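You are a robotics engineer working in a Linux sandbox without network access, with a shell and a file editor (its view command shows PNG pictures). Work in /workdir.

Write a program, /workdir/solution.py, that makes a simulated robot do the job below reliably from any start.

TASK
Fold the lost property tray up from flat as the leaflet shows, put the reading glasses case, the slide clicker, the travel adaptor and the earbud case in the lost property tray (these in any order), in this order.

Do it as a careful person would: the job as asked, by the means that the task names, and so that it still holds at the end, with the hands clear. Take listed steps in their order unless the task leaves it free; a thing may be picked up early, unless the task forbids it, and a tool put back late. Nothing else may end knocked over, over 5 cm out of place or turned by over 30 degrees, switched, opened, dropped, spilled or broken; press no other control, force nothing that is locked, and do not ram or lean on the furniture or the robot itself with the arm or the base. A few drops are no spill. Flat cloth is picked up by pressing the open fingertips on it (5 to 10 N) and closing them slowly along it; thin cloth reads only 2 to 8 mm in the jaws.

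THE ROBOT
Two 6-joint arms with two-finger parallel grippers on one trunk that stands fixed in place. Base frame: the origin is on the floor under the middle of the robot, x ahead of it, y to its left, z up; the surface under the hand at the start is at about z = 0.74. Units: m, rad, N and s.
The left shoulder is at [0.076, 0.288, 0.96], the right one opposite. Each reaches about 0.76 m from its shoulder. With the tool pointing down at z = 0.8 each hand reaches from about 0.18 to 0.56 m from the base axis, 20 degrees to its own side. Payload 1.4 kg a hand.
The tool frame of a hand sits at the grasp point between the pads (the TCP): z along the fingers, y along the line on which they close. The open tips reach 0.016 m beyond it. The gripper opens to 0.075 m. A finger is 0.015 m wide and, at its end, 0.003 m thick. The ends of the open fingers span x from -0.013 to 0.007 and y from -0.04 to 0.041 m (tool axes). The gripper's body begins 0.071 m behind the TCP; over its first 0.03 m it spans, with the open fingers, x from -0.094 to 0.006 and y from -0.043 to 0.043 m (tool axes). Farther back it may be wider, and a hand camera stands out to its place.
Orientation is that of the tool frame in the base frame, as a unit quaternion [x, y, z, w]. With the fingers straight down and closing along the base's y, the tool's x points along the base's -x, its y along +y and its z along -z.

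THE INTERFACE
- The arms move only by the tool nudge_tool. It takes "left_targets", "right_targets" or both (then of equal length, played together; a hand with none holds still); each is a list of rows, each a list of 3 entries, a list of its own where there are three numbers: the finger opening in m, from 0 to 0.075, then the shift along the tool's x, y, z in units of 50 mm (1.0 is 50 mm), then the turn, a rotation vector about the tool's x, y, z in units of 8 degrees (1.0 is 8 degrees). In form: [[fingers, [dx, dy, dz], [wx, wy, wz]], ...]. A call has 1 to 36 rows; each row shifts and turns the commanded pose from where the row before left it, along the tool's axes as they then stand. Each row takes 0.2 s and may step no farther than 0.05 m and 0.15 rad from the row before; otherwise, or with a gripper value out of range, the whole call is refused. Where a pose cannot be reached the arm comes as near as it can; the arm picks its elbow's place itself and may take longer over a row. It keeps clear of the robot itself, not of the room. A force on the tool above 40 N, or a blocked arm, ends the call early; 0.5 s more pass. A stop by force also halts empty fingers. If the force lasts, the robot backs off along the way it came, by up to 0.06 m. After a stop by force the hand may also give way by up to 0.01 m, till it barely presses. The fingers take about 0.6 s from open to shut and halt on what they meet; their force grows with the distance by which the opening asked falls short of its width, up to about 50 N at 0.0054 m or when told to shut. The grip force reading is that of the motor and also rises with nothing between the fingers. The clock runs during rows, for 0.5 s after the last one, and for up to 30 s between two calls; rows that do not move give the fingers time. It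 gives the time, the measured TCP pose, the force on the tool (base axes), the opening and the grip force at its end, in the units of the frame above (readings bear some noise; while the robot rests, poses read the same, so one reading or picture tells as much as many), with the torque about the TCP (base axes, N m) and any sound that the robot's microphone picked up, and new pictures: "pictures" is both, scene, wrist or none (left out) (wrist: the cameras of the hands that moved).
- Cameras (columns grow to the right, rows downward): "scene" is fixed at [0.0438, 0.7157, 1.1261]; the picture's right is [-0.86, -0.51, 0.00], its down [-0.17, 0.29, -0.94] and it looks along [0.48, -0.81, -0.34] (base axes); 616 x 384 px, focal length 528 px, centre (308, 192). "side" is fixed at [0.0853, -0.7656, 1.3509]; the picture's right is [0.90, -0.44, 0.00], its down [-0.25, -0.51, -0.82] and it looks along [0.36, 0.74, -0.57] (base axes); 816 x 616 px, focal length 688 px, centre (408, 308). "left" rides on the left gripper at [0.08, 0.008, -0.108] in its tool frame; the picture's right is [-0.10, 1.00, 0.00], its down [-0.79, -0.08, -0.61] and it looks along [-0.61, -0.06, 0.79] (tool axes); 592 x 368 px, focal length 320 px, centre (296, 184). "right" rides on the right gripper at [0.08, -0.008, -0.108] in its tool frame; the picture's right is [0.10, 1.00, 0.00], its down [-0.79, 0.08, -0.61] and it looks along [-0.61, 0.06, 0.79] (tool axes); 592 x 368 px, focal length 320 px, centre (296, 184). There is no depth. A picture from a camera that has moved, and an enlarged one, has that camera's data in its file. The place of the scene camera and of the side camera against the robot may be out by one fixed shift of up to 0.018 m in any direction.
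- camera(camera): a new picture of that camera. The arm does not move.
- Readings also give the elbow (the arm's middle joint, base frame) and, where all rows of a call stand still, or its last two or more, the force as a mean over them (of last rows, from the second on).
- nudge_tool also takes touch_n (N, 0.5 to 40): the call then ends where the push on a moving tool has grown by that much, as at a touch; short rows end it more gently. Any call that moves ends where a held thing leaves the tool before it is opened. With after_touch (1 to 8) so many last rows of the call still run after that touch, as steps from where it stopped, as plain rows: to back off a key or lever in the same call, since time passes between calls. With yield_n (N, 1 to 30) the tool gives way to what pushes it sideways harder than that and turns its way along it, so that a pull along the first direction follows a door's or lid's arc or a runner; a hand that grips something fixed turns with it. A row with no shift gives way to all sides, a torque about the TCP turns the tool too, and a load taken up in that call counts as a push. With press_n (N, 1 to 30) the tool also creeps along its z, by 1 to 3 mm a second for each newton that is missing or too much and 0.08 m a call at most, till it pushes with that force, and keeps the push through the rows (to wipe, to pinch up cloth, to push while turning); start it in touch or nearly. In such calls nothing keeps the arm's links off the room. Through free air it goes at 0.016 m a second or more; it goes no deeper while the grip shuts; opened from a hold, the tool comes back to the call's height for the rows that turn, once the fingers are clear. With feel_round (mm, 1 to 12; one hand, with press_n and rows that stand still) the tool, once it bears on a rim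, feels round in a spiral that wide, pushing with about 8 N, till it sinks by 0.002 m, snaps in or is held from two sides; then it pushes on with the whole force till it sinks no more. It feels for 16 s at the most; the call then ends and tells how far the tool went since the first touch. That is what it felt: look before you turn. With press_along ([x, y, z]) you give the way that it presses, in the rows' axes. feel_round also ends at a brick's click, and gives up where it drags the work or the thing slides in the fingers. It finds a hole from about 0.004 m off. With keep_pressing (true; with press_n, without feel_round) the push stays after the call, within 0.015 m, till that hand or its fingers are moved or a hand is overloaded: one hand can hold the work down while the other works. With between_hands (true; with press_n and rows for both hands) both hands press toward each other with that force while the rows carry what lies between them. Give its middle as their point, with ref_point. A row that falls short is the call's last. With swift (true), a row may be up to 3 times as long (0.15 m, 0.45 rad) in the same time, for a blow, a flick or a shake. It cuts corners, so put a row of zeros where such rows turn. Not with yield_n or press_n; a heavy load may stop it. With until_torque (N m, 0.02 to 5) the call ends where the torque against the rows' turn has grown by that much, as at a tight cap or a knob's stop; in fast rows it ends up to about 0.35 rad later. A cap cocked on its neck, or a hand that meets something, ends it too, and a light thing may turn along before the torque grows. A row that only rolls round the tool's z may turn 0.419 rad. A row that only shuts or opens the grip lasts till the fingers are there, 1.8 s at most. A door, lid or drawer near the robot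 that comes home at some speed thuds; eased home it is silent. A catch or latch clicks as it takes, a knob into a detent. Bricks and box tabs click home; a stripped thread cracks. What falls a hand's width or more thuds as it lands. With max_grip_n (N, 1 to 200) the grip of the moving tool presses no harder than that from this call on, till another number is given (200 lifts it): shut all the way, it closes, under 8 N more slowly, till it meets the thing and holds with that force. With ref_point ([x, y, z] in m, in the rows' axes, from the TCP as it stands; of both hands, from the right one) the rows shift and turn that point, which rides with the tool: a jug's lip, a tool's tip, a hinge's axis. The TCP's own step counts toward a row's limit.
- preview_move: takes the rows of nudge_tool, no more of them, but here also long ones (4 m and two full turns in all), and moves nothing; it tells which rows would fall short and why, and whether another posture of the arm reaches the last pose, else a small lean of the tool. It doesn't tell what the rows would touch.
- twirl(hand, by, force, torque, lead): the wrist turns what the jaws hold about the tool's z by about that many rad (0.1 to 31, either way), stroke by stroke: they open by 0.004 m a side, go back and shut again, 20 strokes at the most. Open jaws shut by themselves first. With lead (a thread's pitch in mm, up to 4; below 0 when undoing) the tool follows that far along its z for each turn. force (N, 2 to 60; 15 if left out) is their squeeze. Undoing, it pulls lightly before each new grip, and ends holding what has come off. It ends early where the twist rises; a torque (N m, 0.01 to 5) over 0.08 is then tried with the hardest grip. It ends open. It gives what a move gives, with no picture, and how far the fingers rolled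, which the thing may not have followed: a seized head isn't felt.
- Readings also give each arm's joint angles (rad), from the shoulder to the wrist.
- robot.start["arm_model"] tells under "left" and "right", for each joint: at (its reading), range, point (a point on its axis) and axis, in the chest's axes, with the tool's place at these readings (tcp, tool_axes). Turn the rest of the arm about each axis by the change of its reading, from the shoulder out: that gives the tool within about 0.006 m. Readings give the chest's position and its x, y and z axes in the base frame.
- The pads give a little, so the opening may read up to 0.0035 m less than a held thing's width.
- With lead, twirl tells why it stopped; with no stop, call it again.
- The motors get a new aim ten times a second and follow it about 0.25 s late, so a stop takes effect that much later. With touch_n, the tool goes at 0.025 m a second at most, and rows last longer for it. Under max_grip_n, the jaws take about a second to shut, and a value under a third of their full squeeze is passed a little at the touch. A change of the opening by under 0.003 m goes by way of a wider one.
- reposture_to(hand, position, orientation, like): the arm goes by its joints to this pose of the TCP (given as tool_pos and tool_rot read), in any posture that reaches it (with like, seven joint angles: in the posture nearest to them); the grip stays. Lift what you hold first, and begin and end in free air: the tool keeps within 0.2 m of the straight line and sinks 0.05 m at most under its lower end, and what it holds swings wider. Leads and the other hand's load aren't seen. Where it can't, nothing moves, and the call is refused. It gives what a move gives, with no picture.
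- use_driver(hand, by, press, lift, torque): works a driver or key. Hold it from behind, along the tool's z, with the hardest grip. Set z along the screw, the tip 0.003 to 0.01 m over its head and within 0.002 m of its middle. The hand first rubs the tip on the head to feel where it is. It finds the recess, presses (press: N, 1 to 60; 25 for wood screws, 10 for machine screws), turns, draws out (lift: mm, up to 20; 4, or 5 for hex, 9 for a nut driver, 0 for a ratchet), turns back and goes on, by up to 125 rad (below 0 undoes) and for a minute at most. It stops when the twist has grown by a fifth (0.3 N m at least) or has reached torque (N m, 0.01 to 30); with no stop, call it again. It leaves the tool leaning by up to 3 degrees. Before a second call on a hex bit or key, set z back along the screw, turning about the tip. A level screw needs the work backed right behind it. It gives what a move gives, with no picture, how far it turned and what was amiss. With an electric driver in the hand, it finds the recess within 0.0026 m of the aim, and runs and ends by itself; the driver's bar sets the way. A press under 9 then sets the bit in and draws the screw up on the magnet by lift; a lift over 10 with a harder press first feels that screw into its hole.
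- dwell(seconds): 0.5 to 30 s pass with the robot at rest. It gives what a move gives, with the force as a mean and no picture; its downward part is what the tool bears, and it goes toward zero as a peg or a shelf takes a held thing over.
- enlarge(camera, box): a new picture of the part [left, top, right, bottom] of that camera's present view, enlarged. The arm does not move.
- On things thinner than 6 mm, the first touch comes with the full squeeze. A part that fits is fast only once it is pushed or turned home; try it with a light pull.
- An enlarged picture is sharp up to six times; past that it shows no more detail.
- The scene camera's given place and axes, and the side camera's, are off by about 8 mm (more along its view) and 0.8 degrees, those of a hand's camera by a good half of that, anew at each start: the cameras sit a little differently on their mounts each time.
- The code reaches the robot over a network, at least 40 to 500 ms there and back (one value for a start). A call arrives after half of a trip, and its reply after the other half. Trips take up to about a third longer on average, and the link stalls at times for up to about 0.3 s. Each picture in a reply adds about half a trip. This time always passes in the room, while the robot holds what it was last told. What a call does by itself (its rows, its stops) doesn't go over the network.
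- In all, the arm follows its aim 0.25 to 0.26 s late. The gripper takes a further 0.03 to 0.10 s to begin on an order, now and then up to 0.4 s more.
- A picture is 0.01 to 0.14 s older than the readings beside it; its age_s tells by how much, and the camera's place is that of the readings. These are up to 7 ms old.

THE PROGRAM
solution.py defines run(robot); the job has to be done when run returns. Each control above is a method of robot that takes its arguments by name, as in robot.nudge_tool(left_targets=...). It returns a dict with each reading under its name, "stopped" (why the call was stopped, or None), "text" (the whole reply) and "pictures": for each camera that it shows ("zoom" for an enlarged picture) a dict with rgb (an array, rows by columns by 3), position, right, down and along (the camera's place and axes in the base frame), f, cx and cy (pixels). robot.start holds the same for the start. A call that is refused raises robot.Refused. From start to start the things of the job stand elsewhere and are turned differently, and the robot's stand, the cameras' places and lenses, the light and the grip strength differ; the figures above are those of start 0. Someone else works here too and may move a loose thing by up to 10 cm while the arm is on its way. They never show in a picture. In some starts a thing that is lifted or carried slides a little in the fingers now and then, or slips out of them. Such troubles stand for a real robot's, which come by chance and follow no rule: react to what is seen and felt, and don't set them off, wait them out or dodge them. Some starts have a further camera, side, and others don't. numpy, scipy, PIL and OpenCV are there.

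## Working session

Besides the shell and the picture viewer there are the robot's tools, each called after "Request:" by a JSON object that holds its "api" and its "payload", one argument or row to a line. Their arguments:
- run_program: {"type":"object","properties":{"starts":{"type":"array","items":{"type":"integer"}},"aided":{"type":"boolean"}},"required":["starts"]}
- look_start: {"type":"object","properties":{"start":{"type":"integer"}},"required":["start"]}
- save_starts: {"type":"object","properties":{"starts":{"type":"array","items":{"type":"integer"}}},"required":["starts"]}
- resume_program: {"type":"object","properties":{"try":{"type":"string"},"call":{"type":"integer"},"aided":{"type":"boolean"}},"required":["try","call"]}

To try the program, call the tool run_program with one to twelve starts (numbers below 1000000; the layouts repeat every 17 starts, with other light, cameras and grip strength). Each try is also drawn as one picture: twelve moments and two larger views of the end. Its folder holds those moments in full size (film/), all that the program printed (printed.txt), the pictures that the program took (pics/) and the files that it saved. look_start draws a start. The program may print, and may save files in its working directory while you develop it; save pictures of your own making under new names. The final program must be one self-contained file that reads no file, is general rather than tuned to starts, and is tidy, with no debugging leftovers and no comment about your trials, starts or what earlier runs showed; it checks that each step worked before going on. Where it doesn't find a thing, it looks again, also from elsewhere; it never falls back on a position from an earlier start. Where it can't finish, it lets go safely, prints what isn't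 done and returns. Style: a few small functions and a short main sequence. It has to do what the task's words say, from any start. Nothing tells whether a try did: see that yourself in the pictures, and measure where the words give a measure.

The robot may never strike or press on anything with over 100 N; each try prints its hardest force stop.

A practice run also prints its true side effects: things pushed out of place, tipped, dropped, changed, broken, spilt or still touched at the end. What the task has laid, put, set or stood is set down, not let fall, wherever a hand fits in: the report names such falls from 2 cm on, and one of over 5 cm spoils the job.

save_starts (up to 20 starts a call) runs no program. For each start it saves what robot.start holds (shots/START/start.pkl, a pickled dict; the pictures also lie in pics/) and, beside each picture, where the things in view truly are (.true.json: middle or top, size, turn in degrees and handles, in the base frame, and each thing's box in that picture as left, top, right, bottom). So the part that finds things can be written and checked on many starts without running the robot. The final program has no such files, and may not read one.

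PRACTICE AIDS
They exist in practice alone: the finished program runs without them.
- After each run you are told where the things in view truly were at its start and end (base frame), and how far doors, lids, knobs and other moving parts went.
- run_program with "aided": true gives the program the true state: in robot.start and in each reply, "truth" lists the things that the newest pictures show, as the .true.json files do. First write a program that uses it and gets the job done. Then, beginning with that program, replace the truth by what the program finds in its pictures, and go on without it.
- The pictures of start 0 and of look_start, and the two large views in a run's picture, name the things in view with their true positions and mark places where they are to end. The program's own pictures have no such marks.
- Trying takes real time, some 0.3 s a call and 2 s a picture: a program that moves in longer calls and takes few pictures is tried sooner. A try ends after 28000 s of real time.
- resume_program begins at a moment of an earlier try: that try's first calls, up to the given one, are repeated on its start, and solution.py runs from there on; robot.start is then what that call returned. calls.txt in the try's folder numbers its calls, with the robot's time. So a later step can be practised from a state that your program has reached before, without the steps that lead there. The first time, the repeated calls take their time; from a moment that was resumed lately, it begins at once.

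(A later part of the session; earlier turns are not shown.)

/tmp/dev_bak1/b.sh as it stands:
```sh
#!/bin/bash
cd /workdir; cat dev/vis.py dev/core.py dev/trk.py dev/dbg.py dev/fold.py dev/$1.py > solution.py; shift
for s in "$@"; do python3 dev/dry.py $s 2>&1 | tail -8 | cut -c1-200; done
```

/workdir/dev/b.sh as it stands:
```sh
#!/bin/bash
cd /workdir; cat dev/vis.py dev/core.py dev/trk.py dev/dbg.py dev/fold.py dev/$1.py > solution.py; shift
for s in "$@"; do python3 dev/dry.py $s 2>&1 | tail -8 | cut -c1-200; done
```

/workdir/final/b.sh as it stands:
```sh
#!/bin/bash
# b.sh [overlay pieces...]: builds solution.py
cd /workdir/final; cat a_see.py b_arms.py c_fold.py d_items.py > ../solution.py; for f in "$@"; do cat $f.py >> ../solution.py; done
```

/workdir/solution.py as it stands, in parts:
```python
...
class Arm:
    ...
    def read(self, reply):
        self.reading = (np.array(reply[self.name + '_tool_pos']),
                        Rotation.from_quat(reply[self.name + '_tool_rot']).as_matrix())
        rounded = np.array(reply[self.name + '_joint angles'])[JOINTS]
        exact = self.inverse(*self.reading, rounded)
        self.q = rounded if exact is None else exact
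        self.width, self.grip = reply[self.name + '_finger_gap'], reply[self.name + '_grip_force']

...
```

```bash
cd /workdir/final; cat a_see.py b_arms.py
```

```text
"""Folds the lost property tray up from its flat blank and sets the four lost things down in it.

Tray frame: X across the tray (away from the robot), Y along it (to the left), z up from the table.
A pose on the table is (x, y, turn) in the base frame. Lengths are in metres unless said otherwise,
angles in degrees, joint angles in radians. `a` picks a long wall (+1 far, -1 near) and `side` an end
or a hand (+1 left, -1 right).
"""
from collections import namedtuple

import cv2
import numpy as np
from scipy.ndimage import map_coordinates
from scipy.spatial.transform import Rotation

TABLE = 0.74
HALF_CARD = 0.0015
FLOOR_X, FLOOR_Y, WALL = 0.0765, 0.1233, 0.0528
NEAR, FAR = ('wall', -1), ('wall', 1)
OPEN = 0.075
UP = np.array([0.0, 0.0, 1.0])
TIP = np.array([0.0, 0.0, 0.016])
DOWN = np.diag([-1.0, 1.0, -1.0])

# Length, width and height, and the place in the tray, where each thing lies with its length along Y.
Item = namedtuple('Item', 'size slot')
ITEMS = {
    'reading glasses case': Item((0.125, 0.052, 0.032), (-0.036, 0.036)),
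    'slide clicker': Item((0.105, 0.034, 0.020), (0.044, -0.047)),
    'earbud case': Item((0.060, 0.046, 0.024), (0.033, 0.055)),
    'travel adaptor': Item((0.054, 0.044, 0.038), (-0.024, -0.068)),
}


class Failed(Exception):
    """A step could not be done."""


def sin(angle):
    return np.sin(np.radians(angle))


def cos(angle):
    return np.cos(np.radians(angle))


def rot(vector):
    return cv2.Rodrigues(np.array(vector, float))[0]


def rot_y(angle):
    return rot([0, np.radians(angle), 0])


def rot_z(angle):
    return rot([0, 0, np.radians(angle)])


def rotvec(matrix):
    return Rotation.from_matrix(matrix).as_rotvec()


def norm(vector):
    return np.linalg.norm(vector)


# ---------------------------------------------------------------- the blank

Panel = namedtuple('Panel', 'parent hinge axis outline')


def tray_panels():
    """The panels of the flat blank, each hinged to its parent."""
    def panel(parent, hinge, axis, corners, flip=(1, 1)):
        outline = np.array(corners) * flip / 1000
        if cv2.contourArea(outline.astype(np.float32), True) < 0:
            outline = outline[::-1]
        return Panel(parent, np.array([*hinge, 0]) / 1000, np.array(axis, float),
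                     np.c_[outline, np.zeros(len(outline))])

    def mirrored(half):
        return half + [(-x, y) for x, y in half[::-1]]

    floor = mirrored([(76.5, -123.3), (76.5, 123.3)])
    wall = [(76.5, -120), (129.3, -120), (129.3, 120), (76.5, 120)]
    outer = mirrored([(77.5, 123.3), (77.5, 176.3)])
    top = mirrored([(73.5, 176.3), (73.3, 183)])
    inner = mirrored([(73.3, 183), (70.2, 233), (55, 233), (54, 236), (28, 236), (27, 233)])
    ear = [(79.5, 120), (127.5, 120), (123.7, 167), (111, 191.3), (82.8, 191.3), (79.5, 188)]
    panels = {'floor': panel(None, (0, 0), (0, 0, 1), floor)}
    for s in (1, -1):
        panels['wall', s] = panel('floor', (76.5 * s, 0), (0, -s, 0), wall, (s, 1))
        panels['outer', s] = panel('floor', (0, 123.3 * s), (s, 0, 0), outer, (1, s))
        panels['top', s] = panel(('outer', s), (0, 176.3 * s), (s, 0, 0), top, (1, s))
        panels['inner', s] = panel(('top', s), (0, 183 * s), (s, 0, 0), inner, (1, s))
        for side in (1, -1):
            panels['ear', s, side] = panel(('wall', s), (0, 119.9 * side), (side, 0, 0), ear, (s, side))
    return panels


def edge_samples(panels, step=0.005):
    """Panel number, place, direction and outward normal of points on the edges; the four slots last."""
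    rows = []
    for i, panel in enumerate(panels.values()):
        for p, q in zip(panel.outline, np.roll(panel.outline, -1, 0)):
            n, t = int(norm(q - p) / step), (q - p) / norm(q - p)
            rows += [[i, *(p + (k + 0.5) / n * (q - p)), *t, t[1], -t[0], 0] for k in range(n)]
    rows += [[0, 0.0402 * a, 0.1165 * side, 0, 1, 0, 0, 0, 1, 0] for a in (1, -1) for side in (1, -1)]
    rows = np.array(rows)
    return rows[:, 0].astype(int), rows[:, 1:4], rows[:, 4:7], rows[:, 7:10]


PANELS = tray_panels()
CREASES = list(PANELS)[1:]
EDGE_PANEL, EDGE_POINT, EDGE_ALONG, EDGE_OUT = edge_samples(PANELS)


def tray_shape(pose, folds):
    """Axes and origin of every panel, given the tray's pose and the angles of its creases."""
    frames = {'floor': (rot_z(pose[2]), np.array([pose[0], pose[1], TABLE + HALF_CARD]))}
    for name in CREASES:
        parent, hinge, axis, _ = PANELS[name]
        axes, origin = frames[parent]
        fold = rot(axis * np.radians(folds.get(name, 0)))
        frames[name] = axes @ fold, origin + axes @ (hinge - fold @ hinge)
    return tuple(np.array(part) for part in zip(*frames.values()))


def outlines(shape, lift=0.0):
    return [(panel.outline + lift * UP) @ axes.T + origin for panel, axes, origin in zip(PANELS.values(), *shape)]


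def edge_points(shape, index, face):
    """Edge samples in the base frame, on the upper (+1) or lower (-1) face of the card."""
    axes, origins = (part[EDGE_PANEL[index]] for part in shape)
    return np.einsum('nij,nj->ni', axes, EDGE_POINT[index] + np.outer(face, HALF_CARD * UP)) + origins


# ---------------------------------------------------------------- seeing the tray

def camera_of(pic):
    return np.array(pic['position']), np.array([pic['right'], pic['down'], pic['along']]).T


def depth(cam, points):
    return (points - cam[0]) @ cam[1][:, 2]


def project(pic, cam, points):
    d = (points - cam[0]) @ cam[1]
    return d[..., :2] / np.maximum(d[..., 2:], 0.01) * pic['f'] + [pic['cx'] - 0.5, pic['cy'] - 0.5]


def pixels(image, uv, order=0, **options):
    return map_coordinates(image, np.moveaxis(uv, -1, 0)[::-1], order=order, **options)


def table_view(pic, cam, images, points):
    """The images as they appear on a grid of points in the room."""
    uv, ahead = project(pic, cam, points).astype(np.float32), depth(cam, points) > 0.05
    return [cv2.remap(np.float32(image), uv[..., 0], uv[..., 1], cv2.INTER_LINEAR) * ahead for image in images]


def table_grid(corner, shape, cell, height=0.0):
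    x, y = np.indices(shape) * cell
    return np.dstack([x + corner[0], y + corner[1], np.full(shape, TABLE + height)])


def grow(mask, size):
    return cv2.dilate(mask.astype(np.uint8), np.ones((size, size), np.uint8)) > 0


def tints(rgb):
    """Log ratios red to green and green to blue, and brightness."""
    image = cv2.GaussianBlur(rgb.astype(np.float32), (0, 0), 0.7) + 3
    log = np.log(image)
    return log[..., 0] - log[..., 1], log[..., 1] - log[..., 2], image.max(2)


def lightness(rgb):
    return np.log(rgb.astype(np.float32).sum(2) + 30)


CARD_TINT = np.array([0.16, 0.22])
Classes = namedtuple('Classes', 'card ground light red')


def classify(pic):
    """Which pixels are card and which are background."""
    if 'classes' not in pic:
        red, green, value = tints(pic['rgb'])
        learnt = pic['arm'].tint if 'arm' in pic else None
        if learnt is None:
            pale = (value > 90) & (red + green < 0.42) & (red + green > 0.05)
            cast = (np.median(red[pale]), np.median(green[pale])) if pale.sum() > 2000 else (0.05, 0.2)
            tint, low = CARD_TINT + cast, -0.08
        else:
            tint, low = learnt, -0.05
        red, green = red - tint[0], green - tint[1]
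        card = (red > low) & (red < 0.18) & (red + green > -0.18) & (green > -0.14) & (value > 42)
        ground = ~card & (red < low) & (value > 62)
        if learnt is not None:
            ground = (ground | (value < 42)) & ~pic['arm'].blind
        pic['classes'] = Classes(card, ground, lightness(pic['rgb']), red)
    return pic['classes']


def silhouette(pic, cam, shape, first=0):
    mask = np.zeros(pic['rgb'].shape[:2], np.uint8)
    for lift in (-HALF_CARD, 0, HALF_CARD):
        for outline in outlines(shape, lift)[first:]:
            corners = np.clip(project(pic, cam, outline) * 16, -3e5, 3e5)
            cv2.fillPoly(mask, [corners.round().astype(np.int32)], 1, shift=4)
    return mask


def visible_edges(pic, cam, shape):
    """The edge samples on the model's silhouette: index, face, pixel and outward normal."""
    index = np.arange(len(EDGE_PANEL))
    upper, lower, middle = (edge_points(shape, index, np.full(len(index), face)) for face in (1, -1, 0))
    along, out = (project(pic, cam, middle + 0.002 * np.einsum('nij,nj->ni', shape[0][EDGE_PANEL], way))
                  - project(pic, cam, middle) for way in (EDGE_ALONG, EDGE_OUT))
    normal = np.c_[along[:, 1], -along[:, 0]] / (np.linalg.norm(along, axis=1)[:, None] + 1e-9)
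    normal *= np.sign((normal * out).sum(1))[:, None]
    upper, lower = project(pic, cam, upper), project(pic, cam, lower)
    face = np.sign(((upper - lower) * normal).sum(1))
    uv = np.where(face[:, None] > 0, upper, lower)
    covered = silhouette(pic, cam, shape)
    free = (uv > 2).all(1) & (uv < np.array(covered.shape[::-1]) - 3).all(1) & (depth(cam, middle) > 0.04)
    for distance in (2.5, 5):
        free &= pixels(covered, uv + distance * normal) == 0
    return index[free], face[free], uv[free], normal[free]


def match_edges(pic, cam, shape, reach):
    """Where the picture has the silhouette's samples, sought up to `reach` pixels along their normals."""
    classes = classify(pic)
    index, face, uv, normal = visible_edges(pic, cam, shape)
    w = max(3, reach // 3)
    steps = np.arange(-reach - w - 3, reach + w + 3)
    line = uv[:, None] + steps[None, :, None] * normal[:, None]
    card, ground = (np.cumsum(pixels(np.float32(mask), line), 1) for mask in classes[:2])
    j = np.arange(w + 3, len(steps) - w - 3)
    inside, outside = (card[:, j - 2] - card[:, j - 2 - w]) / w, (ground[:, j + w] - ground[:, j]) / w
    both = np.minimum(inside, outside)
    best = (both + 0.2 * (inside + outside) - (ground[:, j] - ground[:, j - 2]) / 8
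            - 0.15 * np.abs(steps[j]) / reach).argmax(1)
    good = both[np.arange(len(index)), best] > 0.6
    fine = steps[j[best]][:, None] + np.arange(-3, 3.6, 0.5)
    light = pixels(classes.light, uv[:, None] + fine[..., None] * normal[:, None], 1, mode='nearest')
    slope = np.maximum(np.diff(light, axis=1) * np.sign(light[:, -1:] - light[:, :1] + 0.1), 0) ** 3 + 1e-12
    shift = (slope * (fine[:, 1:] - 0.25)).sum(1) / slope.sum(1)
    return index[good], face[good], (uv + shift[:, None] * normal)[good], normal[good]


def soft_mask(corners, size):
    mask = cv2.fillPoly(np.zeros(4 * size[::-1], np.float32), [((corners + 0.375) * 4).round().astype(np.int32)], 1)
    return cv2.resize(mask, None, fx=0.25, fy=0.25, interpolation=cv2.INTER_AREA)


def match_slots(pic, cam, shape, reach):
    """Where the picture has the slots in the tray's floor."""
    classes, hidden, r = classify(pic), silhouette(pic, cam, shape, 1), min(reach + 2, 20)
    signs = np.array([(1, 1, 1), (-1, 1, 1), (-1, -1, 1), (1, -1, 1)])
    for i in range(len(EDGE_PANEL) - 4, len(EDGE_PANEL)):
        inner, outer = (project(pic, cam, (EDGE_POINT[i] + signs * (x, y, HALF_CARD)) @ shape[0][0].T + shape[1][0])
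                        for x, y in ((0.0157, 0.0022), (0.021, 0.0045)))
        low, high = np.floor(outer.min(0)).astype(int), np.ceil(outer.max(0)).astype(int) + 1
        if (low < r).any() or (high + r > hidden.shape[::-1]).any() or pixels(hidden, inner).any():
            continue
        slot = soft_mask(inner - low, high - low)
        if slot.sum() < 20:
            continue
        ring = soft_mask(outer - low, high - low) - slot
        slot, ring, part = slot / slot.sum(), ring / ring.sum(), np.s_[low[1] - r:high[1] + r, low[0] - r:high[0] + r]
        score = cv2.matchTemplate(np.float32(np.clip(-classes.red[part], 0, 0.16)), slot - ring, cv2.TM_CCORR)
        score *= cv2.matchTemplate(np.float32(classes.card[part]), ring, cv2.TM_CCORR) > 0.6
        if score.max() >= 0.04:
            peak = np.maximum(score - 0.85 * score.max(), 0)
            uv = inner.mean(0) - r + [(peak * k).sum() / peak.sum() for k in np.indices(peak.shape)[::-1]]
            yield np.full(8, i), np.ones(8), np.tile(uv, (8, 1)), np.tile(np.eye(2), (4, 1))


def match(pic, cam, shape, reach):
    return [np.concatenate(k) for k in zip(match_edges(pic, cam, shape, reach), *match_slots(pic, cam, shape, reach))]


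def linearise(function, x, sigma):
    value = function(x)
    return value, np.array([(function(x + 0.01 * step) - value) / 0.01 for step in np.diag(sigma)]).T


def fit(pics, model, x, sigma, reaches, prior=None, extra=lambda x: np.zeros(0)):
    """Robust fit of model(x) = (tray shape, cameras) to the pictures; gives x and the edges that agree."""
    prior = x if prior is None else prior
    for reach in reaches:
        shape, cams = model(x)
        matches = [match(pic, cam, shape, reach) for pic, cam in zip(pics, cams)]

        def residuals(x):
            shape, cams = model(x)
            return np.concatenate([((project(pic, cam, edge_points(shape, index, face)) - uv) * normal).sum(1)
                                   for pic, cam, (index, face, uv, normal) in zip(pics, cams, matches)])

        (r, jac), (r_extra, jac_extra) = linearise(residuals, x, sigma), linearise(extra, x, sigma)
        step, scale = np.zeros(len(x)), max(0.8, reach / 6)
        for width in (3, 3, 1, 1, 1, 1, 1, 1):
            weight = 1 / (1 + ((r + jac @ step) / (scale * width)) ** 2) / (2 * scale) ** 2
            step = -np.linalg.solve(jac.T @ (weight[:, None] * jac) + jac_extra.T @ jac_extra + np.eye(len(x)),
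                                    jac.T @ (weight * r) + jac_extra.T @ r_extra + (x - prior) / sigma)
        x = x + step * sigma
    return x, (np.abs(residuals(x)) < 1.5).sum()


def mismatch(pics, cams, shape):
    """Pixels along the model's outline that speak against it, for each card pixel that it explains."""
    agree = against = 0
    for pic, cam in zip(pics, cams):
        card, ground = classify(pic)[:2]
        model = silhouette(pic, cam, shape) > 0
        agree += (card & model).sum()
        against += (ground & grow(~model, 31) & model).sum() + (card & grow(model, 31) & ~model).sum()
    return (against + max(8000 - agree, 0)) / (agree + 1)


def rough_pose(pics, folds):
    """The best place for the tray's outline on the table, short of the leaflet with its drawings of the tray."""
    cell, flat = 0.005, outlines(tray_shape(np.zeros(3), folds))
    grid = table_grid((0, -0.65), (190, 260), cell, 0.6 * (np.vstack(flat)[:, 2].mean() - TABLE))
    votes = np.zeros(grid.shape[:2], np.float32)
    for pic in pics:
        card, ground = table_view(pic, pic.get('cam') or camera_of(pic), classify(pic)[:2], grid)
        votes += card - ground
    found = []
    for turn in range(-90, 90, 2):
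        mask = np.zeros((121, 121), np.uint8)
        for outline in flat:
            cv2.fillPoly(mask, [((outline @ rot_z(turn).T)[:, 1::-1] / cell + 60).round().astype(np.int32)], 1)
        scores = cv2.filter2D(votes, -1, 2 * np.float32(mask) - grow(mask, 13), borderType=cv2.BORDER_CONSTANT)
< truncated lines 339-577 >
...urn):
        """Joint commands along straight lines through the ways, and the last of the ways."""
        last, q, path = Way(*self.goal, self.gap, self.load), self.aim, []
        for way in ways:
            way = way._replace(gap=last.gap if way.gap is None else way.gap)
            shift, spin, load = way.point - last.point, rotvec(way.axes @ last.axes.T), way.load - last.load
            n = int(np.ceil(max(1, norm(load) / 3.5, norm(load[3:]) / 0.4, norm(shift) / step, norm(spin) / turn)))
            for f in np.arange(1, n + 1) / n:
                q = self.nearest(Way(last.point + f * shift, rot(f * spin) @ last.axes, None, last.load + f * load), q)
                path.append((q, way.gap))
            last = way
        return path, last

    def split(self, path):
        """The joint path in steps that fit a row."""
        steps, last, pose = [], self.aim, self.command
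        for q, gap in path:
            for n in range(1, 99):
                parts = np.linspace(last, q, n + 1)[1:]
                poses = [pose] + [self.forward(part + self.trim) for part in parts]
                if all(norm(a[0] - b[0]) < 0.045 and norm(rotvec(a[1].T @ b[1])) < 0.14
                       for a, b in zip(poses, poses[1:])):
                    break
            steps += [(part, gap) for part in parts]
            last, pose = q, poses[-1]
        return steps

    def row(self, q, gap):
        point, axes = self.command
        self.command, self.aim, self.gap = self.forward(q + self.trim)[:2], q, gap
        return [float(np.clip(gap, 0, OPEN)), (axes.T @ (self.command[0] - point) / 0.05).round(6).tolist(),
                (rotvec(axes.T @ self.command[1]) / np.radians(8)).round(6).tolist()]

    def lean_into(self, bias, target, before, tolerance, limit):
        """Adds to `bias` the push that brings the tool to the target; True if it is there already."""
        here = self.true()[0]
        miss = target - here
        if norm(miss) < tolerance:
            return True
        gain = max(0.8, 0.008 / norm(miss)) if norm(here - before) < 0.0015 else 0.8
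        jac = self.jacobian(self.q)[:3]
        bias[:3] = np.clip(bias[:3] + gain * np.linalg.solve(jac / STIFFNESS @ jac.T, miss), -limit, limit)
        return False

    def home(self):
        return Way(np.array([0.27, 0.3 * self.side, 0.96]), DOWN, OPEN)


def hand_camera(pic, errors, slack=0):
    """The true tool pose and the true camera of a hand's picture."""
    (point, axes), (place, view) = pic['tool'], camera_of(pic)
    tool = pic['arm'].forward(pic['q'] + errors[:6] + slack)[:2]
    return tool, (tool[0] + tool[1] @ (axes.T @ (place - point) + errors[6:9]),
                  tool[1] @ rot(errors[9:]) @ axes.T @ view)


class Rig:
    """The robot, and what is known so far of the tray, the table and the things."""

    def __init__(self, robot):
        self.robot, self.reply = robot, robot.start
        self.arms = [Arm(name, robot.start) for name in ('left', 'right')]
        self.pose, self.folds, self.bounds, self.spots = None, {}, None, {}
        self.stops = self.clicks = 0

    def arm_at(self, y):
        return self.arms[int(y < 0)]

    def other(self, arm):
        return self.arm_at(-arm.side)

    def world(self, x, y, z):
        return np.array([*self.pose[:2], TABLE]) + rot_z(self.pose[2]) @ [x, y, z]

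    def local(self, point):
        return rot_z(-self.pose[2]) @ (point - [*self.pose[:2], TABLE])

    def tip(self, arm, offset=TIP):
        point, axes = arm.true()
        return self.local(point + axes @ offset)

    def at(self, place, axes, gap, offset=TIP, push=(0, 0, 0), twist=(0, 0, 0)):
        """The way that has the tool's point `offset` at a place and pushes there, all in the tray's frame."""
        tray = rot_z(self.pose[2])
        reach, force = tray @ axes @ offset, tray @ push
        return Way(self.world(*place) - reach, tray @ axes, gap, np.r_[force, tray @ twist + np.cross(reach, force)])

    def play(self, paths, hold=0, pictures='none', **options):
        """Sends joint paths as rows; False if the robot stopped short."""
        paths = {arm: arm.split(path) for arm, path in paths.items()}
        n = max(map(len, paths.values())) + hold
        rows = {arm.name + '_targets': [arm.row(*step) for step in path + path[-1:] * (n - len(path))]
                for arm, path in paths.items()}
        for i in range(0, n, 36):
            self.reply = self.robot.nudge_tool(**{key: part[i:i + 36] for key, part in rows.items()},
                                               pictures=pictures if i + 36 >= n else 'none', **options)
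            self.clicks += str(self.reply.get('heard')).count('click')
            for arm in self.arms:
                arm.read(self.reply)
            if self.reply['stopped'] or any('out of reach' in key or 'short' in key for key in self.reply):
                for arm in self.arms:
                    arm.resync()
                    arm.unsure = True
                self.stops += 1
                return False
        return True

    def recover(self, *arms):
        """Finds the commands anew after a stop: midway between where free arms come to rest from either side."""
        aims, rests = {arm: arm.aim for arm in arms if arm.unsure}, []
        for wiggle in (WIGGLE, -WIGGLE) if aims else ():
            if not self.play({arm: [(np.clip(q + wiggle, arm.low + 0.02, arm.high - 0.02), arm.gap)] * 2
                              + [(q, arm.gap)] for arm, q in aims.items()}, hold=1):
                return
            rests.append({arm: arm.q for arm in aims})
        for arm in aims:
            arm.aim, arm.trim, arm.unsure = (rests[0][arm] + rests[1][arm]) / 2, np.zeros(6), False
            arm.command = arm.forward(arm.aim)[:2]

    def go_all(self, plans, step=0.03, turn=0.11, **options):
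        lines = {arm: arm.line(ways, step, turn) for arm, ways in plans.items()}
        for arm, (_, last) in lines.items():
            arm.goal, arm.load = last[:2], last.load
        return self.play({arm: path for arm, (path, _) in lines.items()}, **options)

    def go(self, arm, *ways, **options):
        """Along straight lines."""
        return self.go_all({arm: ways}, **options)

    def swing_all(self, ways, **options):
        ends = {arm: arm.nearest(way._replace(load=NO_LOAD), arm.aim) for arm, way in ways.items()}
        for arm, way in ways.items():
            arm.goal, arm.trim, arm.load = way[:2], np.zeros(6), NO_LOAD
        paths = {arm: [(ends[arm], way.gap)] for arm, way in ways.items()}
        if any(arm.unsure for arm in ways) and self.play(paths):
            self.recover(*ways)
        return self.play(paths, **options)

    def swing(self, arm, way, **options):
        """By the joints, through free air."""
        return self.swing_all({arm: way}, **options)

    def home(self, *arms):
        return self.swing_all({arm: arm.home() for arm in arms or self.arms}, max_grip_n=200)

    def rise(self, arm, height, gap=None):
        return self.go(arm, Way(arm.goal[0] + height * UP, arm.goal[1], gap))

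    def settle(self, arm, tolerance=0.001):
        """Works off the lag that the joints' friction leaves."""
        for _ in range(3):
            if norm(arm.forward(arm.q)[0] - arm.forward(arm.aim)[0]) <= tolerance:
                return
            arm.trim = np.clip(arm.trim + arm.aim - arm.q, -0.012, 0.012)
            self.play({arm: [(arm.aim, arm.gap)]})

    def picture(self, camera):
        return self.robot.camera(camera=camera)['pictures'][camera]

    def photo(self, arm, way):
        self.swing(arm, way, hold=2, pictures='wrist')
        pic = self.reply.get('pictures', {}).get(arm.name) or self.picture(arm.name)
        pic.update(arm=arm, q=arm.q + arm.sag(arm.q), gap=arm.width, tool=arm.forward(arm.q)[:2])
        (pic['pivot'], _), pic['cam'] = hand_camera(pic, arm.errors)
        return pic


# ---------------------------------------------------------------- looking

def view(target, distance, yaw, lean):
    """The way whose camera, leant off straight down, has the target in the clear part of its picture."""
    axes = rot_z(yaw) @ rot_y(20 - lean) @ DOWN
    sight = np.array([0.08, 0, -0.108]) + distance * np.array([-sin(20), 0, cos(20)])
    return Way(target - axes @ sight, axes, OPEN)


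def safe_view(arm, target, distance, yaw, leans=(10, 20, 30, 40, 50)):
    """A view within reach that keeps the hand off the table, the robot and the leaflet."""
    for way in (view(target, distance - less, yaw, lean) for less in (0, 0.03, 0.06, -0.06, -0.12) for lean in leans):
        if way.point[2] > TABLE + 0.1 and 0.17 < way.point[0] < 0.53 and arm.reaches(way):
            return way
    return arm.home()


def fingertip_pixel(rgb, uv, half=45):
    """The tip of the dark finger near a pixel, or None."""
    left, top = int(uv[0] - half), int(uv[1] - half)
    value = np.float32(rgb[top:top + 2 * half + 15, left:left + 2 * half].max(2))
    value = cv2.resize(value, None, fx=3, fy=3, interpolation=cv2.INTER_LINEAR)
    labels = cv2.connectedComponents((value < 62).astype(np.uint8))[1]
    if not labels[-1].any():
        return None
    rows, columns = np.nonzero(labels == np.bincount(labels[-1][labels[-1] > 0]).argmax())
    first = rows.min()
    if first < 9 or first > len(value) - 30 or np.ptp(columns[rows < first + 24]) > 45:
        return None
    profile = value[first - 9:first + 15, int(columns[rows < first + 9].mean())]
    row = first - 9 + np.interp(-(profile[0] + profile[-1]) / 2, -np.minimum.accumulate(profile), np.arange(24))
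    tip = columns[(rows > row + 3) & (rows < row + 9)]
    return np.array([left + (tip.mean() - 1) / 3, top + (row - 1) / 3]) if len(tip) else None


def fingertip_marks(pics):
    """(picture, tool point, pixel) of the fingertips in one hand's pictures."""
    pic, steady = pics[0], np.percentile([p['rgb'] for p in pics], 65, axis=0)
    for sign in (1, -1):
        tip = np.array([0.0055, sign * (pic['gap'] / 2 + 0.0015), 0.0155])
        uv = fingertip_pixel(steady, project(pic, camera_of(pic), pic['tool'][0] + pic['tool'][1] @ tip))
        if uv is not None:
            yield pic, tip, uv


def gripper_mask(pics):
    """The part of a hand's picture that its open gripper fills."""
    value = np.max([tints(pic['rgb'])[2] for pic in pics], axis=0)
    labels = cv2.connectedComponents((value < 0.55 * np.median(value[:100])).astype(np.uint8))[1]
    return np.maximum.accumulate(grow(np.isin(labels, labels[-1]) & (labels > 0), 9), axis=0)


def calibrate(rig, pics):
    """Fits the blank's pose with the errors of both arms and their cameras; False if they do not agree."""
    own = {arm: [pic for pic in pics if pic['arm'] is arm] for arm in rig.arms}
    tips = [mark for arm in rig.arms for mark in fingertip_marks(own[arm])]

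    def errors(x, arm):
        return x[3:27].reshape(2, 12)[rig.arms.index(arm)]

    def model(x):
        slack = x[27:].reshape(-1, 6) if len(x) > 27 else np.zeros(len(pics))
        return tray_shape(x[:3], {}), [hand_camera(p, errors(x, p['arm']), s)[1] for p, s in zip(pics, slack)]

    def tip_residuals(x):
        seen = [(pic, tip, uv, *hand_camera(pic, errors(x, pic['arm']))) for pic, tip, uv in tips]
        return np.ravel([project(pic, cam, tool[0] + tool[1] @ tip) - uv for pic, tip, uv, tool, cam in seen]) / 0.7

    sigma = np.r_[0.02, 0.02, 4, [0.008, 0.015, 0.015, 0.05, 0.035, 0.035, *[0.005] * 3, *[0.009] * 3] * 2]
    play = np.tile(np.radians([0.15, 0.1, 0.1, 0.3, 0.3, 0.25]), len(pics))
    prior = np.r_[rig.pose, np.zeros(24 + len(play))]
    x = fit(pics, model, prior[:27], sigma, (45, 45, 30, 20, 12), extra=tip_residuals)[0]
    x, agreeing = fit(pics, model, np.r_[x, 0 * play], np.r_[sigma, play], (8, 4), prior, tip_residuals)
    shape, cams = model(x)
    if agreeing < 0.7 * sum(len(visible_edges(pic, cam, shape)[0]) for pic, cam in zip(pics, cams)) or agreeing < 500:
        return False
    rig.pose = x[:3]
    for arm in rig.arms:
        card = [np.dstack(tints(pic['rgb'])[:2])[(silhouette(pic, cam, shape) > 0) & classify(pic).card]
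                for pic, cam in zip(pics, cams) if pic['arm'] is arm]
        arm.errors, arm.tint = errors(x, arm), np.median(np.concatenate(card), axis=0)
        arm.blind, arm.goal = gripper_mask(own[arm]), arm.true()
    return True


def survey(rig):
    """Finds the blank, and calibrates both hands on it."""
    pics = list(rig.robot.start['pictures'].values())
    for _ in range(4):
        rig.pose, pics = rough_pose(pics, {}), []
        rig.home()
        for arm in rig.arms:
            for x, y, distance, yaw in ((0, 0.13, 0.34, -5), (0, 0.05, 0.33, -45), (0, 0.1, 0.3, -85),
                                        (-0.03, 0.17, 0.26, -45), (0.04, 0.17, 0.26, 10)):
                pics.append(rig.photo(arm, safe_view(arm, rig.world(x, y * arm.side, 0), distance, yaw * arm.side)))
            rig.home(arm)
        if calibrate(rig, pics):
            return
        pics = [rig.picture(camera) for camera in rig.robot.start['pictures']]
    raise Failed('the blank was not found')


def overview(rig, arm, x=0):
    ways = (view(rig.world(x, 0.15 * arm.side, 0.02), distance, rig.pose[2] + yaw * arm.side, lean)
            for distance, lean in ((0.31, 45), (0.29, 38), (0.27, 30), (0.24, 22)) for yaw in (-90, -75, -60, -40))
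    return rig.photo(arm, next(filter(arm.reaches, ways), arm.home()))


def side_views(rig, arm, turn=0):
    """Pictures of the table on one hand's side, so spread that what the fingers hide in one shows in another."""
    views = ((0.25, 0.2, 0), (0.4, 0.35, -40), (0.55, 0.35, -20), (0.55, 0.35, 40), (0.4, 0.35, 40), (0.3, 0.48, 0))
    pics = [rig.photo(arm, safe_view(arm, np.array([x, y * arm.side, TABLE]), 0.38, (yaw + turn) * arm.side,
                                     (0, 10, 20, 30))) for x, y, yaw in views]
    rig.home(arm)
    return pics


def observe(rig, pics, free=(), guesses=((),), doubt=0.07):
    """Updates the tray's pose and the free creases; where the tray is not as expected, it is sought anew."""
    def best(pose, reaches):
        return min((fit_tray(pics, pose, {**rig.folds, **dict(zip(free, guess))}, free, reaches) for guess in guesses),
                   key=lambda found: found[0])

    fits, arm = [best(rig.pose, (30, 18, 9, 4))], pics[-1]['arm']
    if fits[0][0] > doubt:
        fits.append(best(rough_pose(pics, rig.folds), (45, 30, 18, 9, 4)))
    if min(found[0] for found in fits) > doubt + 0.2:
        rig.pose = rough_pose(side_views(rig, arm) + side_views(rig, rig.other(arm)), rig.folds)
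        pics = [overview(rig, arm)]
        fits.append(best(rig.pose, (45, 30, 18, 9, 4)))
    miss, rig.pose, rig.folds = min(fits, key=lambda found: found[0])
    if miss > doubt + 0.3:
        raise Failed('the tray is not to be seen')


def look(rig, arm, free=(), guesses=((),)):
    observe(rig, [overview(rig, arm)], free, guesses)
    rig.home(arm)
```

```bash
cd /workdir/final; ./b.sh overlay verbose; python3 -c "import ast;ast.parse(open('../solution.py').read())"; cat d_items.py
```

```text
# ---------------------------------------------------------------- the things

# A hold is the array (x, y, z, yaw, pitch, roll) of a hand on a thing; z is the height of the thing's bottom.
LIFT = np.array([0, 0, 1.0, 0, 0, 0])
CARRY_HEIGHT = 0.085
FOUND = 0.3


def holding(hold, gap=None, down=0):
    x, y, z, yaw, pitch, roll = hold
    return Way(np.array([x, y, TABLE + z + 0.02 + 0.035 * abs(sin(roll))]),
               rot_z(yaw) @ rot(np.radians([roll, -pitch, 0])) @ DOWN, gap, np.r_[-down * UP, 0, 0, 0])


def peering(hold, name):
    """Above a hold and so far behind it that the whole thing is in the picture."""
    back = ITEMS[name].size[0] / 2 - 0.025 + 0.0011 * max(hold[4], 0)
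    return holding(hold + [-back * cos(hold[3]), -back * sin(hold[3]), 0.09, 0, 0, 0], OPEN)


def bearing(arm, spot):
    return np.degrees(np.arctan2(*(spot[:2] - arm.pivots[1][:2])[::-1]))


def within_reach(arm, hold):
    """Whether the hand gets to a hold and up from it, with its camera and body clear of the robot's stand."""
    way = holding(hold)
    clear = (way.point + np.array([(0.08, 0, -0.108), (-0.085, 0, -0.085)]) @ way.axes.T)[:, 0].min() > 0.203
    return clear and arm.reaches(way) and arm.reaches(holding(hold + CARRY_HEIGHT * LIFT))


def in_tray(rig, spot):
    return (np.abs(rig.local(np.r_[spot[:2], 0])[:2]) < [FLOOR_X - 0.008, FLOOR_Y - 0.015]).all()


def choose_hold(rig, arm, name):
    """The easiest hold across a thing's width."""
    x, y, turn = spot = rig.spots[name]
    z, ahead, easy = 2 * HALF_CARD * in_tray(rig, spot), bearing(arm, spot), 20 if x > 0.5 else 10
    holds = [np.array([x, y, z, yaw, pitch, roll]) for yaw in turn + np.array([-180, 0, 180]) if abs(yaw) < 150
             for pitch in (-30, -20, -10, 0, 10, 20, 30, 40, 45, 50) for roll in (0, 8, -8, 16, -16, 24, -24)]
    for hold in sorted(holds, key=lambda h: abs(h[3] - ahead) / 8 + abs(h[4] - easy) + 2.5 * abs(h[5])):
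        if within_reach(arm, hold) and arm.reaches(peering(hold, name), 0.03):
            return hold
    raise Failed(f'the {name} is out of reach')


def sight(rig, name, spot, half):
    """Looks for a thing round a spot; True if it is there."""
    arm = rig.arm_at(spot[1])
    rig.home(rig.other(arm))
    pic = rig.photo(arm, safe_view(arm, np.r_[spot[:2], TABLE], 0.28, bearing(arm, spot)))
    score, seen = candidates([pic], name, spot[:2], (half, half), on_card=in_tray(rig, spot))[0]
    if score > FOUND:
        rig.spots[name] = seen
    return score > FOUND


def search(rig, name, sides):
    """Tries the likeliest places in the pictures of both sides, and then the tray."""
    places = [place for arm, pics in zip(rig.arms, sides)
              for place in candidates(pics, name, (0.47, 0.33 * arm.side), (0.3, 0.33), count=3)]
    for score, spot in sorted(places, key=lambda place: -place[0]):
        if score > 0.1 and sight(rig, name, spot, 0.04):
            return True
    return sight(rig, name, rig.pose, 0.12)


def find(rig, name):
    """Brings a thing's spot up to date."""
    if name in rig.spots and sight(rig, name, rig.spots[name], 0.13):
        return
    for turn in (-20, 10, -40):
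        rig.home()
        if search(rig, name, [side_views(rig, arm, turn) for arm in rig.arms]):
            return
    raise Failed(f'the {name} was not found')


def holds_item(arm, name):
    return min(ITEMS[name].size) - 0.008 < arm.width < ITEMS[name].size[1] + 0.008


def aim_at(rig, arm, name):
    """The hold on a thing as seen from just above it, or None if it is no longer there."""
    for _ in range(3):
        spot, hold = rig.spots[name], choose_hold(rig, arm, name)
        pic = rig.photo(arm, peering(hold, name))
        score, seen = candidates([pic], name, spot[:2], (0.05, 0.05), 0.002, 4, in_tray(rig, spot))[0]
        turn = (seen[2] - spot[2] + 90) % 180 - 90
        unmoved = norm(seen[:2] - spot[:2]) < 0.016 and abs(turn) < 15
        if score < (FOUND / 2 if unmoved else FOUND):
            return None
        rig.spots[name] = seen
        if unmoved:
            return hold + [*(seen[:2] - spot[:2]), 0, turn, 0, 0]
    return None


def lower(rig, arm, hold, tolerance, down=0):
    """Down to a hold; False if the hand is kept higher than that."""
    way = holding(hold, None, down)
    return rig.go(arm, way, step=0.012, hold=1) and arm.true()[0][2] < way.point[2] + tolerance


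def open_and_rise(rig, arm):
    rig.go(arm, Way(*arm.true(), min(OPEN, arm.width + 0.011)), hold=3, max_grip_n=200)
    rig.rise(arm, max(0.02, TABLE + 0.13 - arm.goal[0][2]))


def pick(rig, arm, name):
    """Grips a thing and lifts it; gives the hold, or None with the hand empty and clear."""
    hold, (_, width, height) = aim_at(rig, arm, name), ITEMS[name].size
    if hold is None:
        return None
    rig.go(arm, holding(hold + 0.09 * LIFT, min(OPEN, width + 0.03)), holding(hold + (height + 0.012) * LIFT), hold=1)
    rig.settle(arm, 0.002)
    if lower(rig, arm, hold, 0.009) and rig.go(arm, holding(hold, 0), hold=6, max_grip_n=28) and holds_item(arm, name):
        rig.go(arm, holding(hold + CARRY_HEIGHT * LIFT), step=0.02)
        if holds_item(arm, name):
            return hold
    open_and_rise(rig, arm)
    return None


def carry(rig, arm, hold, place):
    """From above one hold to above another; False if the hand does not get there."""
    rig.go(arm, *[holding(way + CARRY_HEIGHT * LIFT) for way in np.linspace(hold, place, 7)[1:]], step=0.02, hold=1)
    rig.settle(arm, 0.002)
    return norm(arm.true()[0] - holding(place + CARRY_HEIGHT * LIFT).point) < 0.015


def set_down(rig, arm, name, hold, place, entry=None):
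    """Carries a held thing over and sets it down; False if it is lost on the way or meets something."""
    entry = place if entry is None else entry
    if (carry(rig, arm, hold, entry) and holds_item(arm, name) and lower(rig, arm, entry + 0.032 * LIFT, 0.012)
            and lower(rig, arm, place + 0.015 * LIFT, 0.012) and lower(rig, arm, place, 0.017, 3)):
        rig.spots[name] = place[[0, 1, 3]]
        open_and_rise(rig, arm)
        return True
    if holds_item(arm, name):
        rig.go(arm, Way(np.r_[arm.true()[0][:2], holding(place + CARRY_HEIGHT * LIFT).point[2]], arm.goal[1]))
    else:
        rig.spots[name] = np.r_[arm.true()[0][:2], 0]
        open_and_rise(rig, arm)
    return False


def swept(rig, points):
    """Which points of the table the blank, or a hand at its ends, may pass over in the folding."""
    hit = np.zeros(points.shape[:-1], bool)
    for goal in (work_pose(rig, 0.39), work_pose(rig, lever_x(rig))):
        for pose in np.linspace(rig.pose, goal, 6):
            x, y = np.moveaxis(np.abs((points - pose[:2]) @ rot_z(pose[2])[:2, :2]), -1, 0)
            hit |= (x < 0.14) & (y < 0.205) | (x < 0.09) & (y < 0.245)
        hit |= (x < 0.07) & (y < 0.29)
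    return hit


def footprint(name, spot, margin=0.0):
    half = np.array(ITEMS[name].size[:2]) / 2 + margin
    points = np.array([(u, v) for u in np.linspace(-1, 1, 41) for v in np.linspace(-1, 1, 21)])
    return points * half @ rot_z(spot[2])[:2, :2].T + spot[:2]


def free_place(rig, arm, name, pitch):
    """A hold on free table on the hand's side, away from the tray and the other things."""
    cell, corner, (near, right, left) = 0.005, np.array([0.15, -0.7]), rig.bounds
    grid = table_grid(corner, (110, 280), cell)[..., :2]
    x, y = grid[..., 0], grid[..., 1]
    taken = swept(rig, grid) | (x < near) | (y < right) | (y > left)
    for other, spot in rig.spots.items():
        cells = ((footprint(other, spot, 0.012) - corner) / cell).round().astype(int)
        taken[tuple(np.clip(cells, 0, np.array(taken.shape) - 1).T)] |= other != name
    room = cell * cv2.distanceTransform(np.uint8(~taken), cv2.DIST_L2, 5)
    cost = 0.1 * np.hypot(x - 0.38, y - 0.38 * arm.side) - np.minimum(room, ITEMS[name].size[0] / 2 + 0.035)
    usable = (room > 0.04) & (x > 0.26) & (x < 0.52) & (y * arm.side > 0.2)
    for spot in grid[usable][np.argsort(cost[usable])][::3]:
        place = np.array([*spot, 0, bearing(arm, spot), pitch, 0])
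        if within_reach(arm, place):
            return place
    raise Failed(f'there is no room to put the {name} aside')


def put_aside(rig, arm, name, hold):
    """Sets a held thing on free table or, failing that, back where it was taken from."""
    place = free_place(rig, arm, name, min(hold[4], 40))
    if not set_down(rig, arm, name, hold, place) and holds_item(arm, name):
        if not set_down(rig, arm, name, place, hold) and holds_item(arm, name):
            raise Failed(f'the {name} cannot be set down')


def clear_way(rig):
    """Finds the table's edges and the things, and puts those aside that lie in the way of the folding."""
    sides = [side_views(rig, arm) for arm in rig.arms]
    rig.bounds = table_bounds(sum(sides, []))
    for name in ITEMS:
        if not search(rig, name, sides):
            find(rig, name)
    for name in ITEMS:
        for _ in range(5):
            if not swept(rig, footprint(name, rig.spots[name])).any():
                break
            arm = rig.arm_at(rig.spots[name][1])
            rig.home()
            hold = pick(rig, arm, name)
            if hold is not None:
                put_aside(rig, arm, name, hold)
            find(rig, name)
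    rig.home()
    look(rig, rig.arm_at(rig.pose[1]))


def tray_view(rig, arm):
    rig.home()
    pic = rig.photo(arm, safe_view(arm, rig.world(0, 0.04 * arm.side, 0), 0.28, -70 * arm.side))
    observe(rig, [pic], doubt=0.2)
    return pic


def stow(rig, name):
    """Sets one thing down at its place in the tray, going in where there is most room."""
    for _ in range(7):
        arm = rig.arm_at(rig.spots[name][1])
        tray_view(rig, arm)
        find(rig, name)
        hold = pick(rig, arm, name) if arm is rig.arm_at(rig.spots[name][1]) else None
        if hold is None:
            continue
        slot = np.array(ITEMS[name].slot)
        place, entry = (np.r_[rig.world(*spot, 0)[:2], 2 * HALF_CARD, rig.pose[2] - 90 * arm.side, hold[4], 0]
                        for spot in (slot, slot * (0.6 if ITEMS[name].size[0] > 0.1 else 1)))
        if -10 <= hold[4] <= 20 and within_reach(arm, place):
            if set_down(rig, arm, name, hold, place, entry):
                return
            if holds_item(arm, name):
                carry(rig, arm, entry, hold)
        if holds_item(arm, name):
            put_aside(rig, arm, name, hold)
    raise Failed(f'the {name} cannot be put in')


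def missing_items(rig):
    """The things that neither hand's camera sees in the tray."""
    missing = list(ITEMS)
    for arm in rig.arms:
        pic = tray_view(rig, arm)
        for name in missing[:]:
            score, spot = candidates([pic], name, rig.pose[:2], (0.07, 0.11), on_card=True)[0]
            if score > FOUND and in_tray(rig, spot):
                missing.remove(name)
    return missing


def fill_tray(rig):
    missing = list(ITEMS)
    for _ in range(3):
        for name in missing:
            stow(rig, name)
        missing = missing_items(rig)
        if not missing:
            return
    raise Failed('not in the tray: ' + ', '.join(missing))


# ---------------------------------------------------------------- the job

def let_go(rig):
    """Sets down whatever a hand holds, opens the fingers and takes the hands clear."""
    for arm in rig.arms:
        try:
            if arm.gap == 0 and arm.width > 0.015:
                point, axes = arm.true()
                rig.go(arm, Way(np.r_[point[:2], TABLE + 0.02], axes), step=0.01, touch_n=12)
            open_and_rise(rig, arm)
            rig.home(arm)
        except (Failed, rig.robot.Refused) as trouble:
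            print(f'The {arm.name} hand is not clear: {trouble}')


STEPS = (('find the blank', survey),
         ('make room for the folding', clear_way),
         ('fold the long walls up', raise_long_walls),
         ('fold the ears in', fold_ears),
         ('fold the end walls up and lock them', fold_ends),
         ('put the things in the tray', fill_tray))


def run(robot):
    rig = Rig(robot)
    for i, (_, step) in enumerate(STEPS):
        try:
            step(rig)
        except (Failed, robot.Refused) as trouble:
            let_go(rig)
            print(f'Stopped: {trouble}. Not done:', '; '.join(label for label, _ in STEPS[i:]))
            return
    rig.home()
    print('The tray is folded and the four things are in it.')
```

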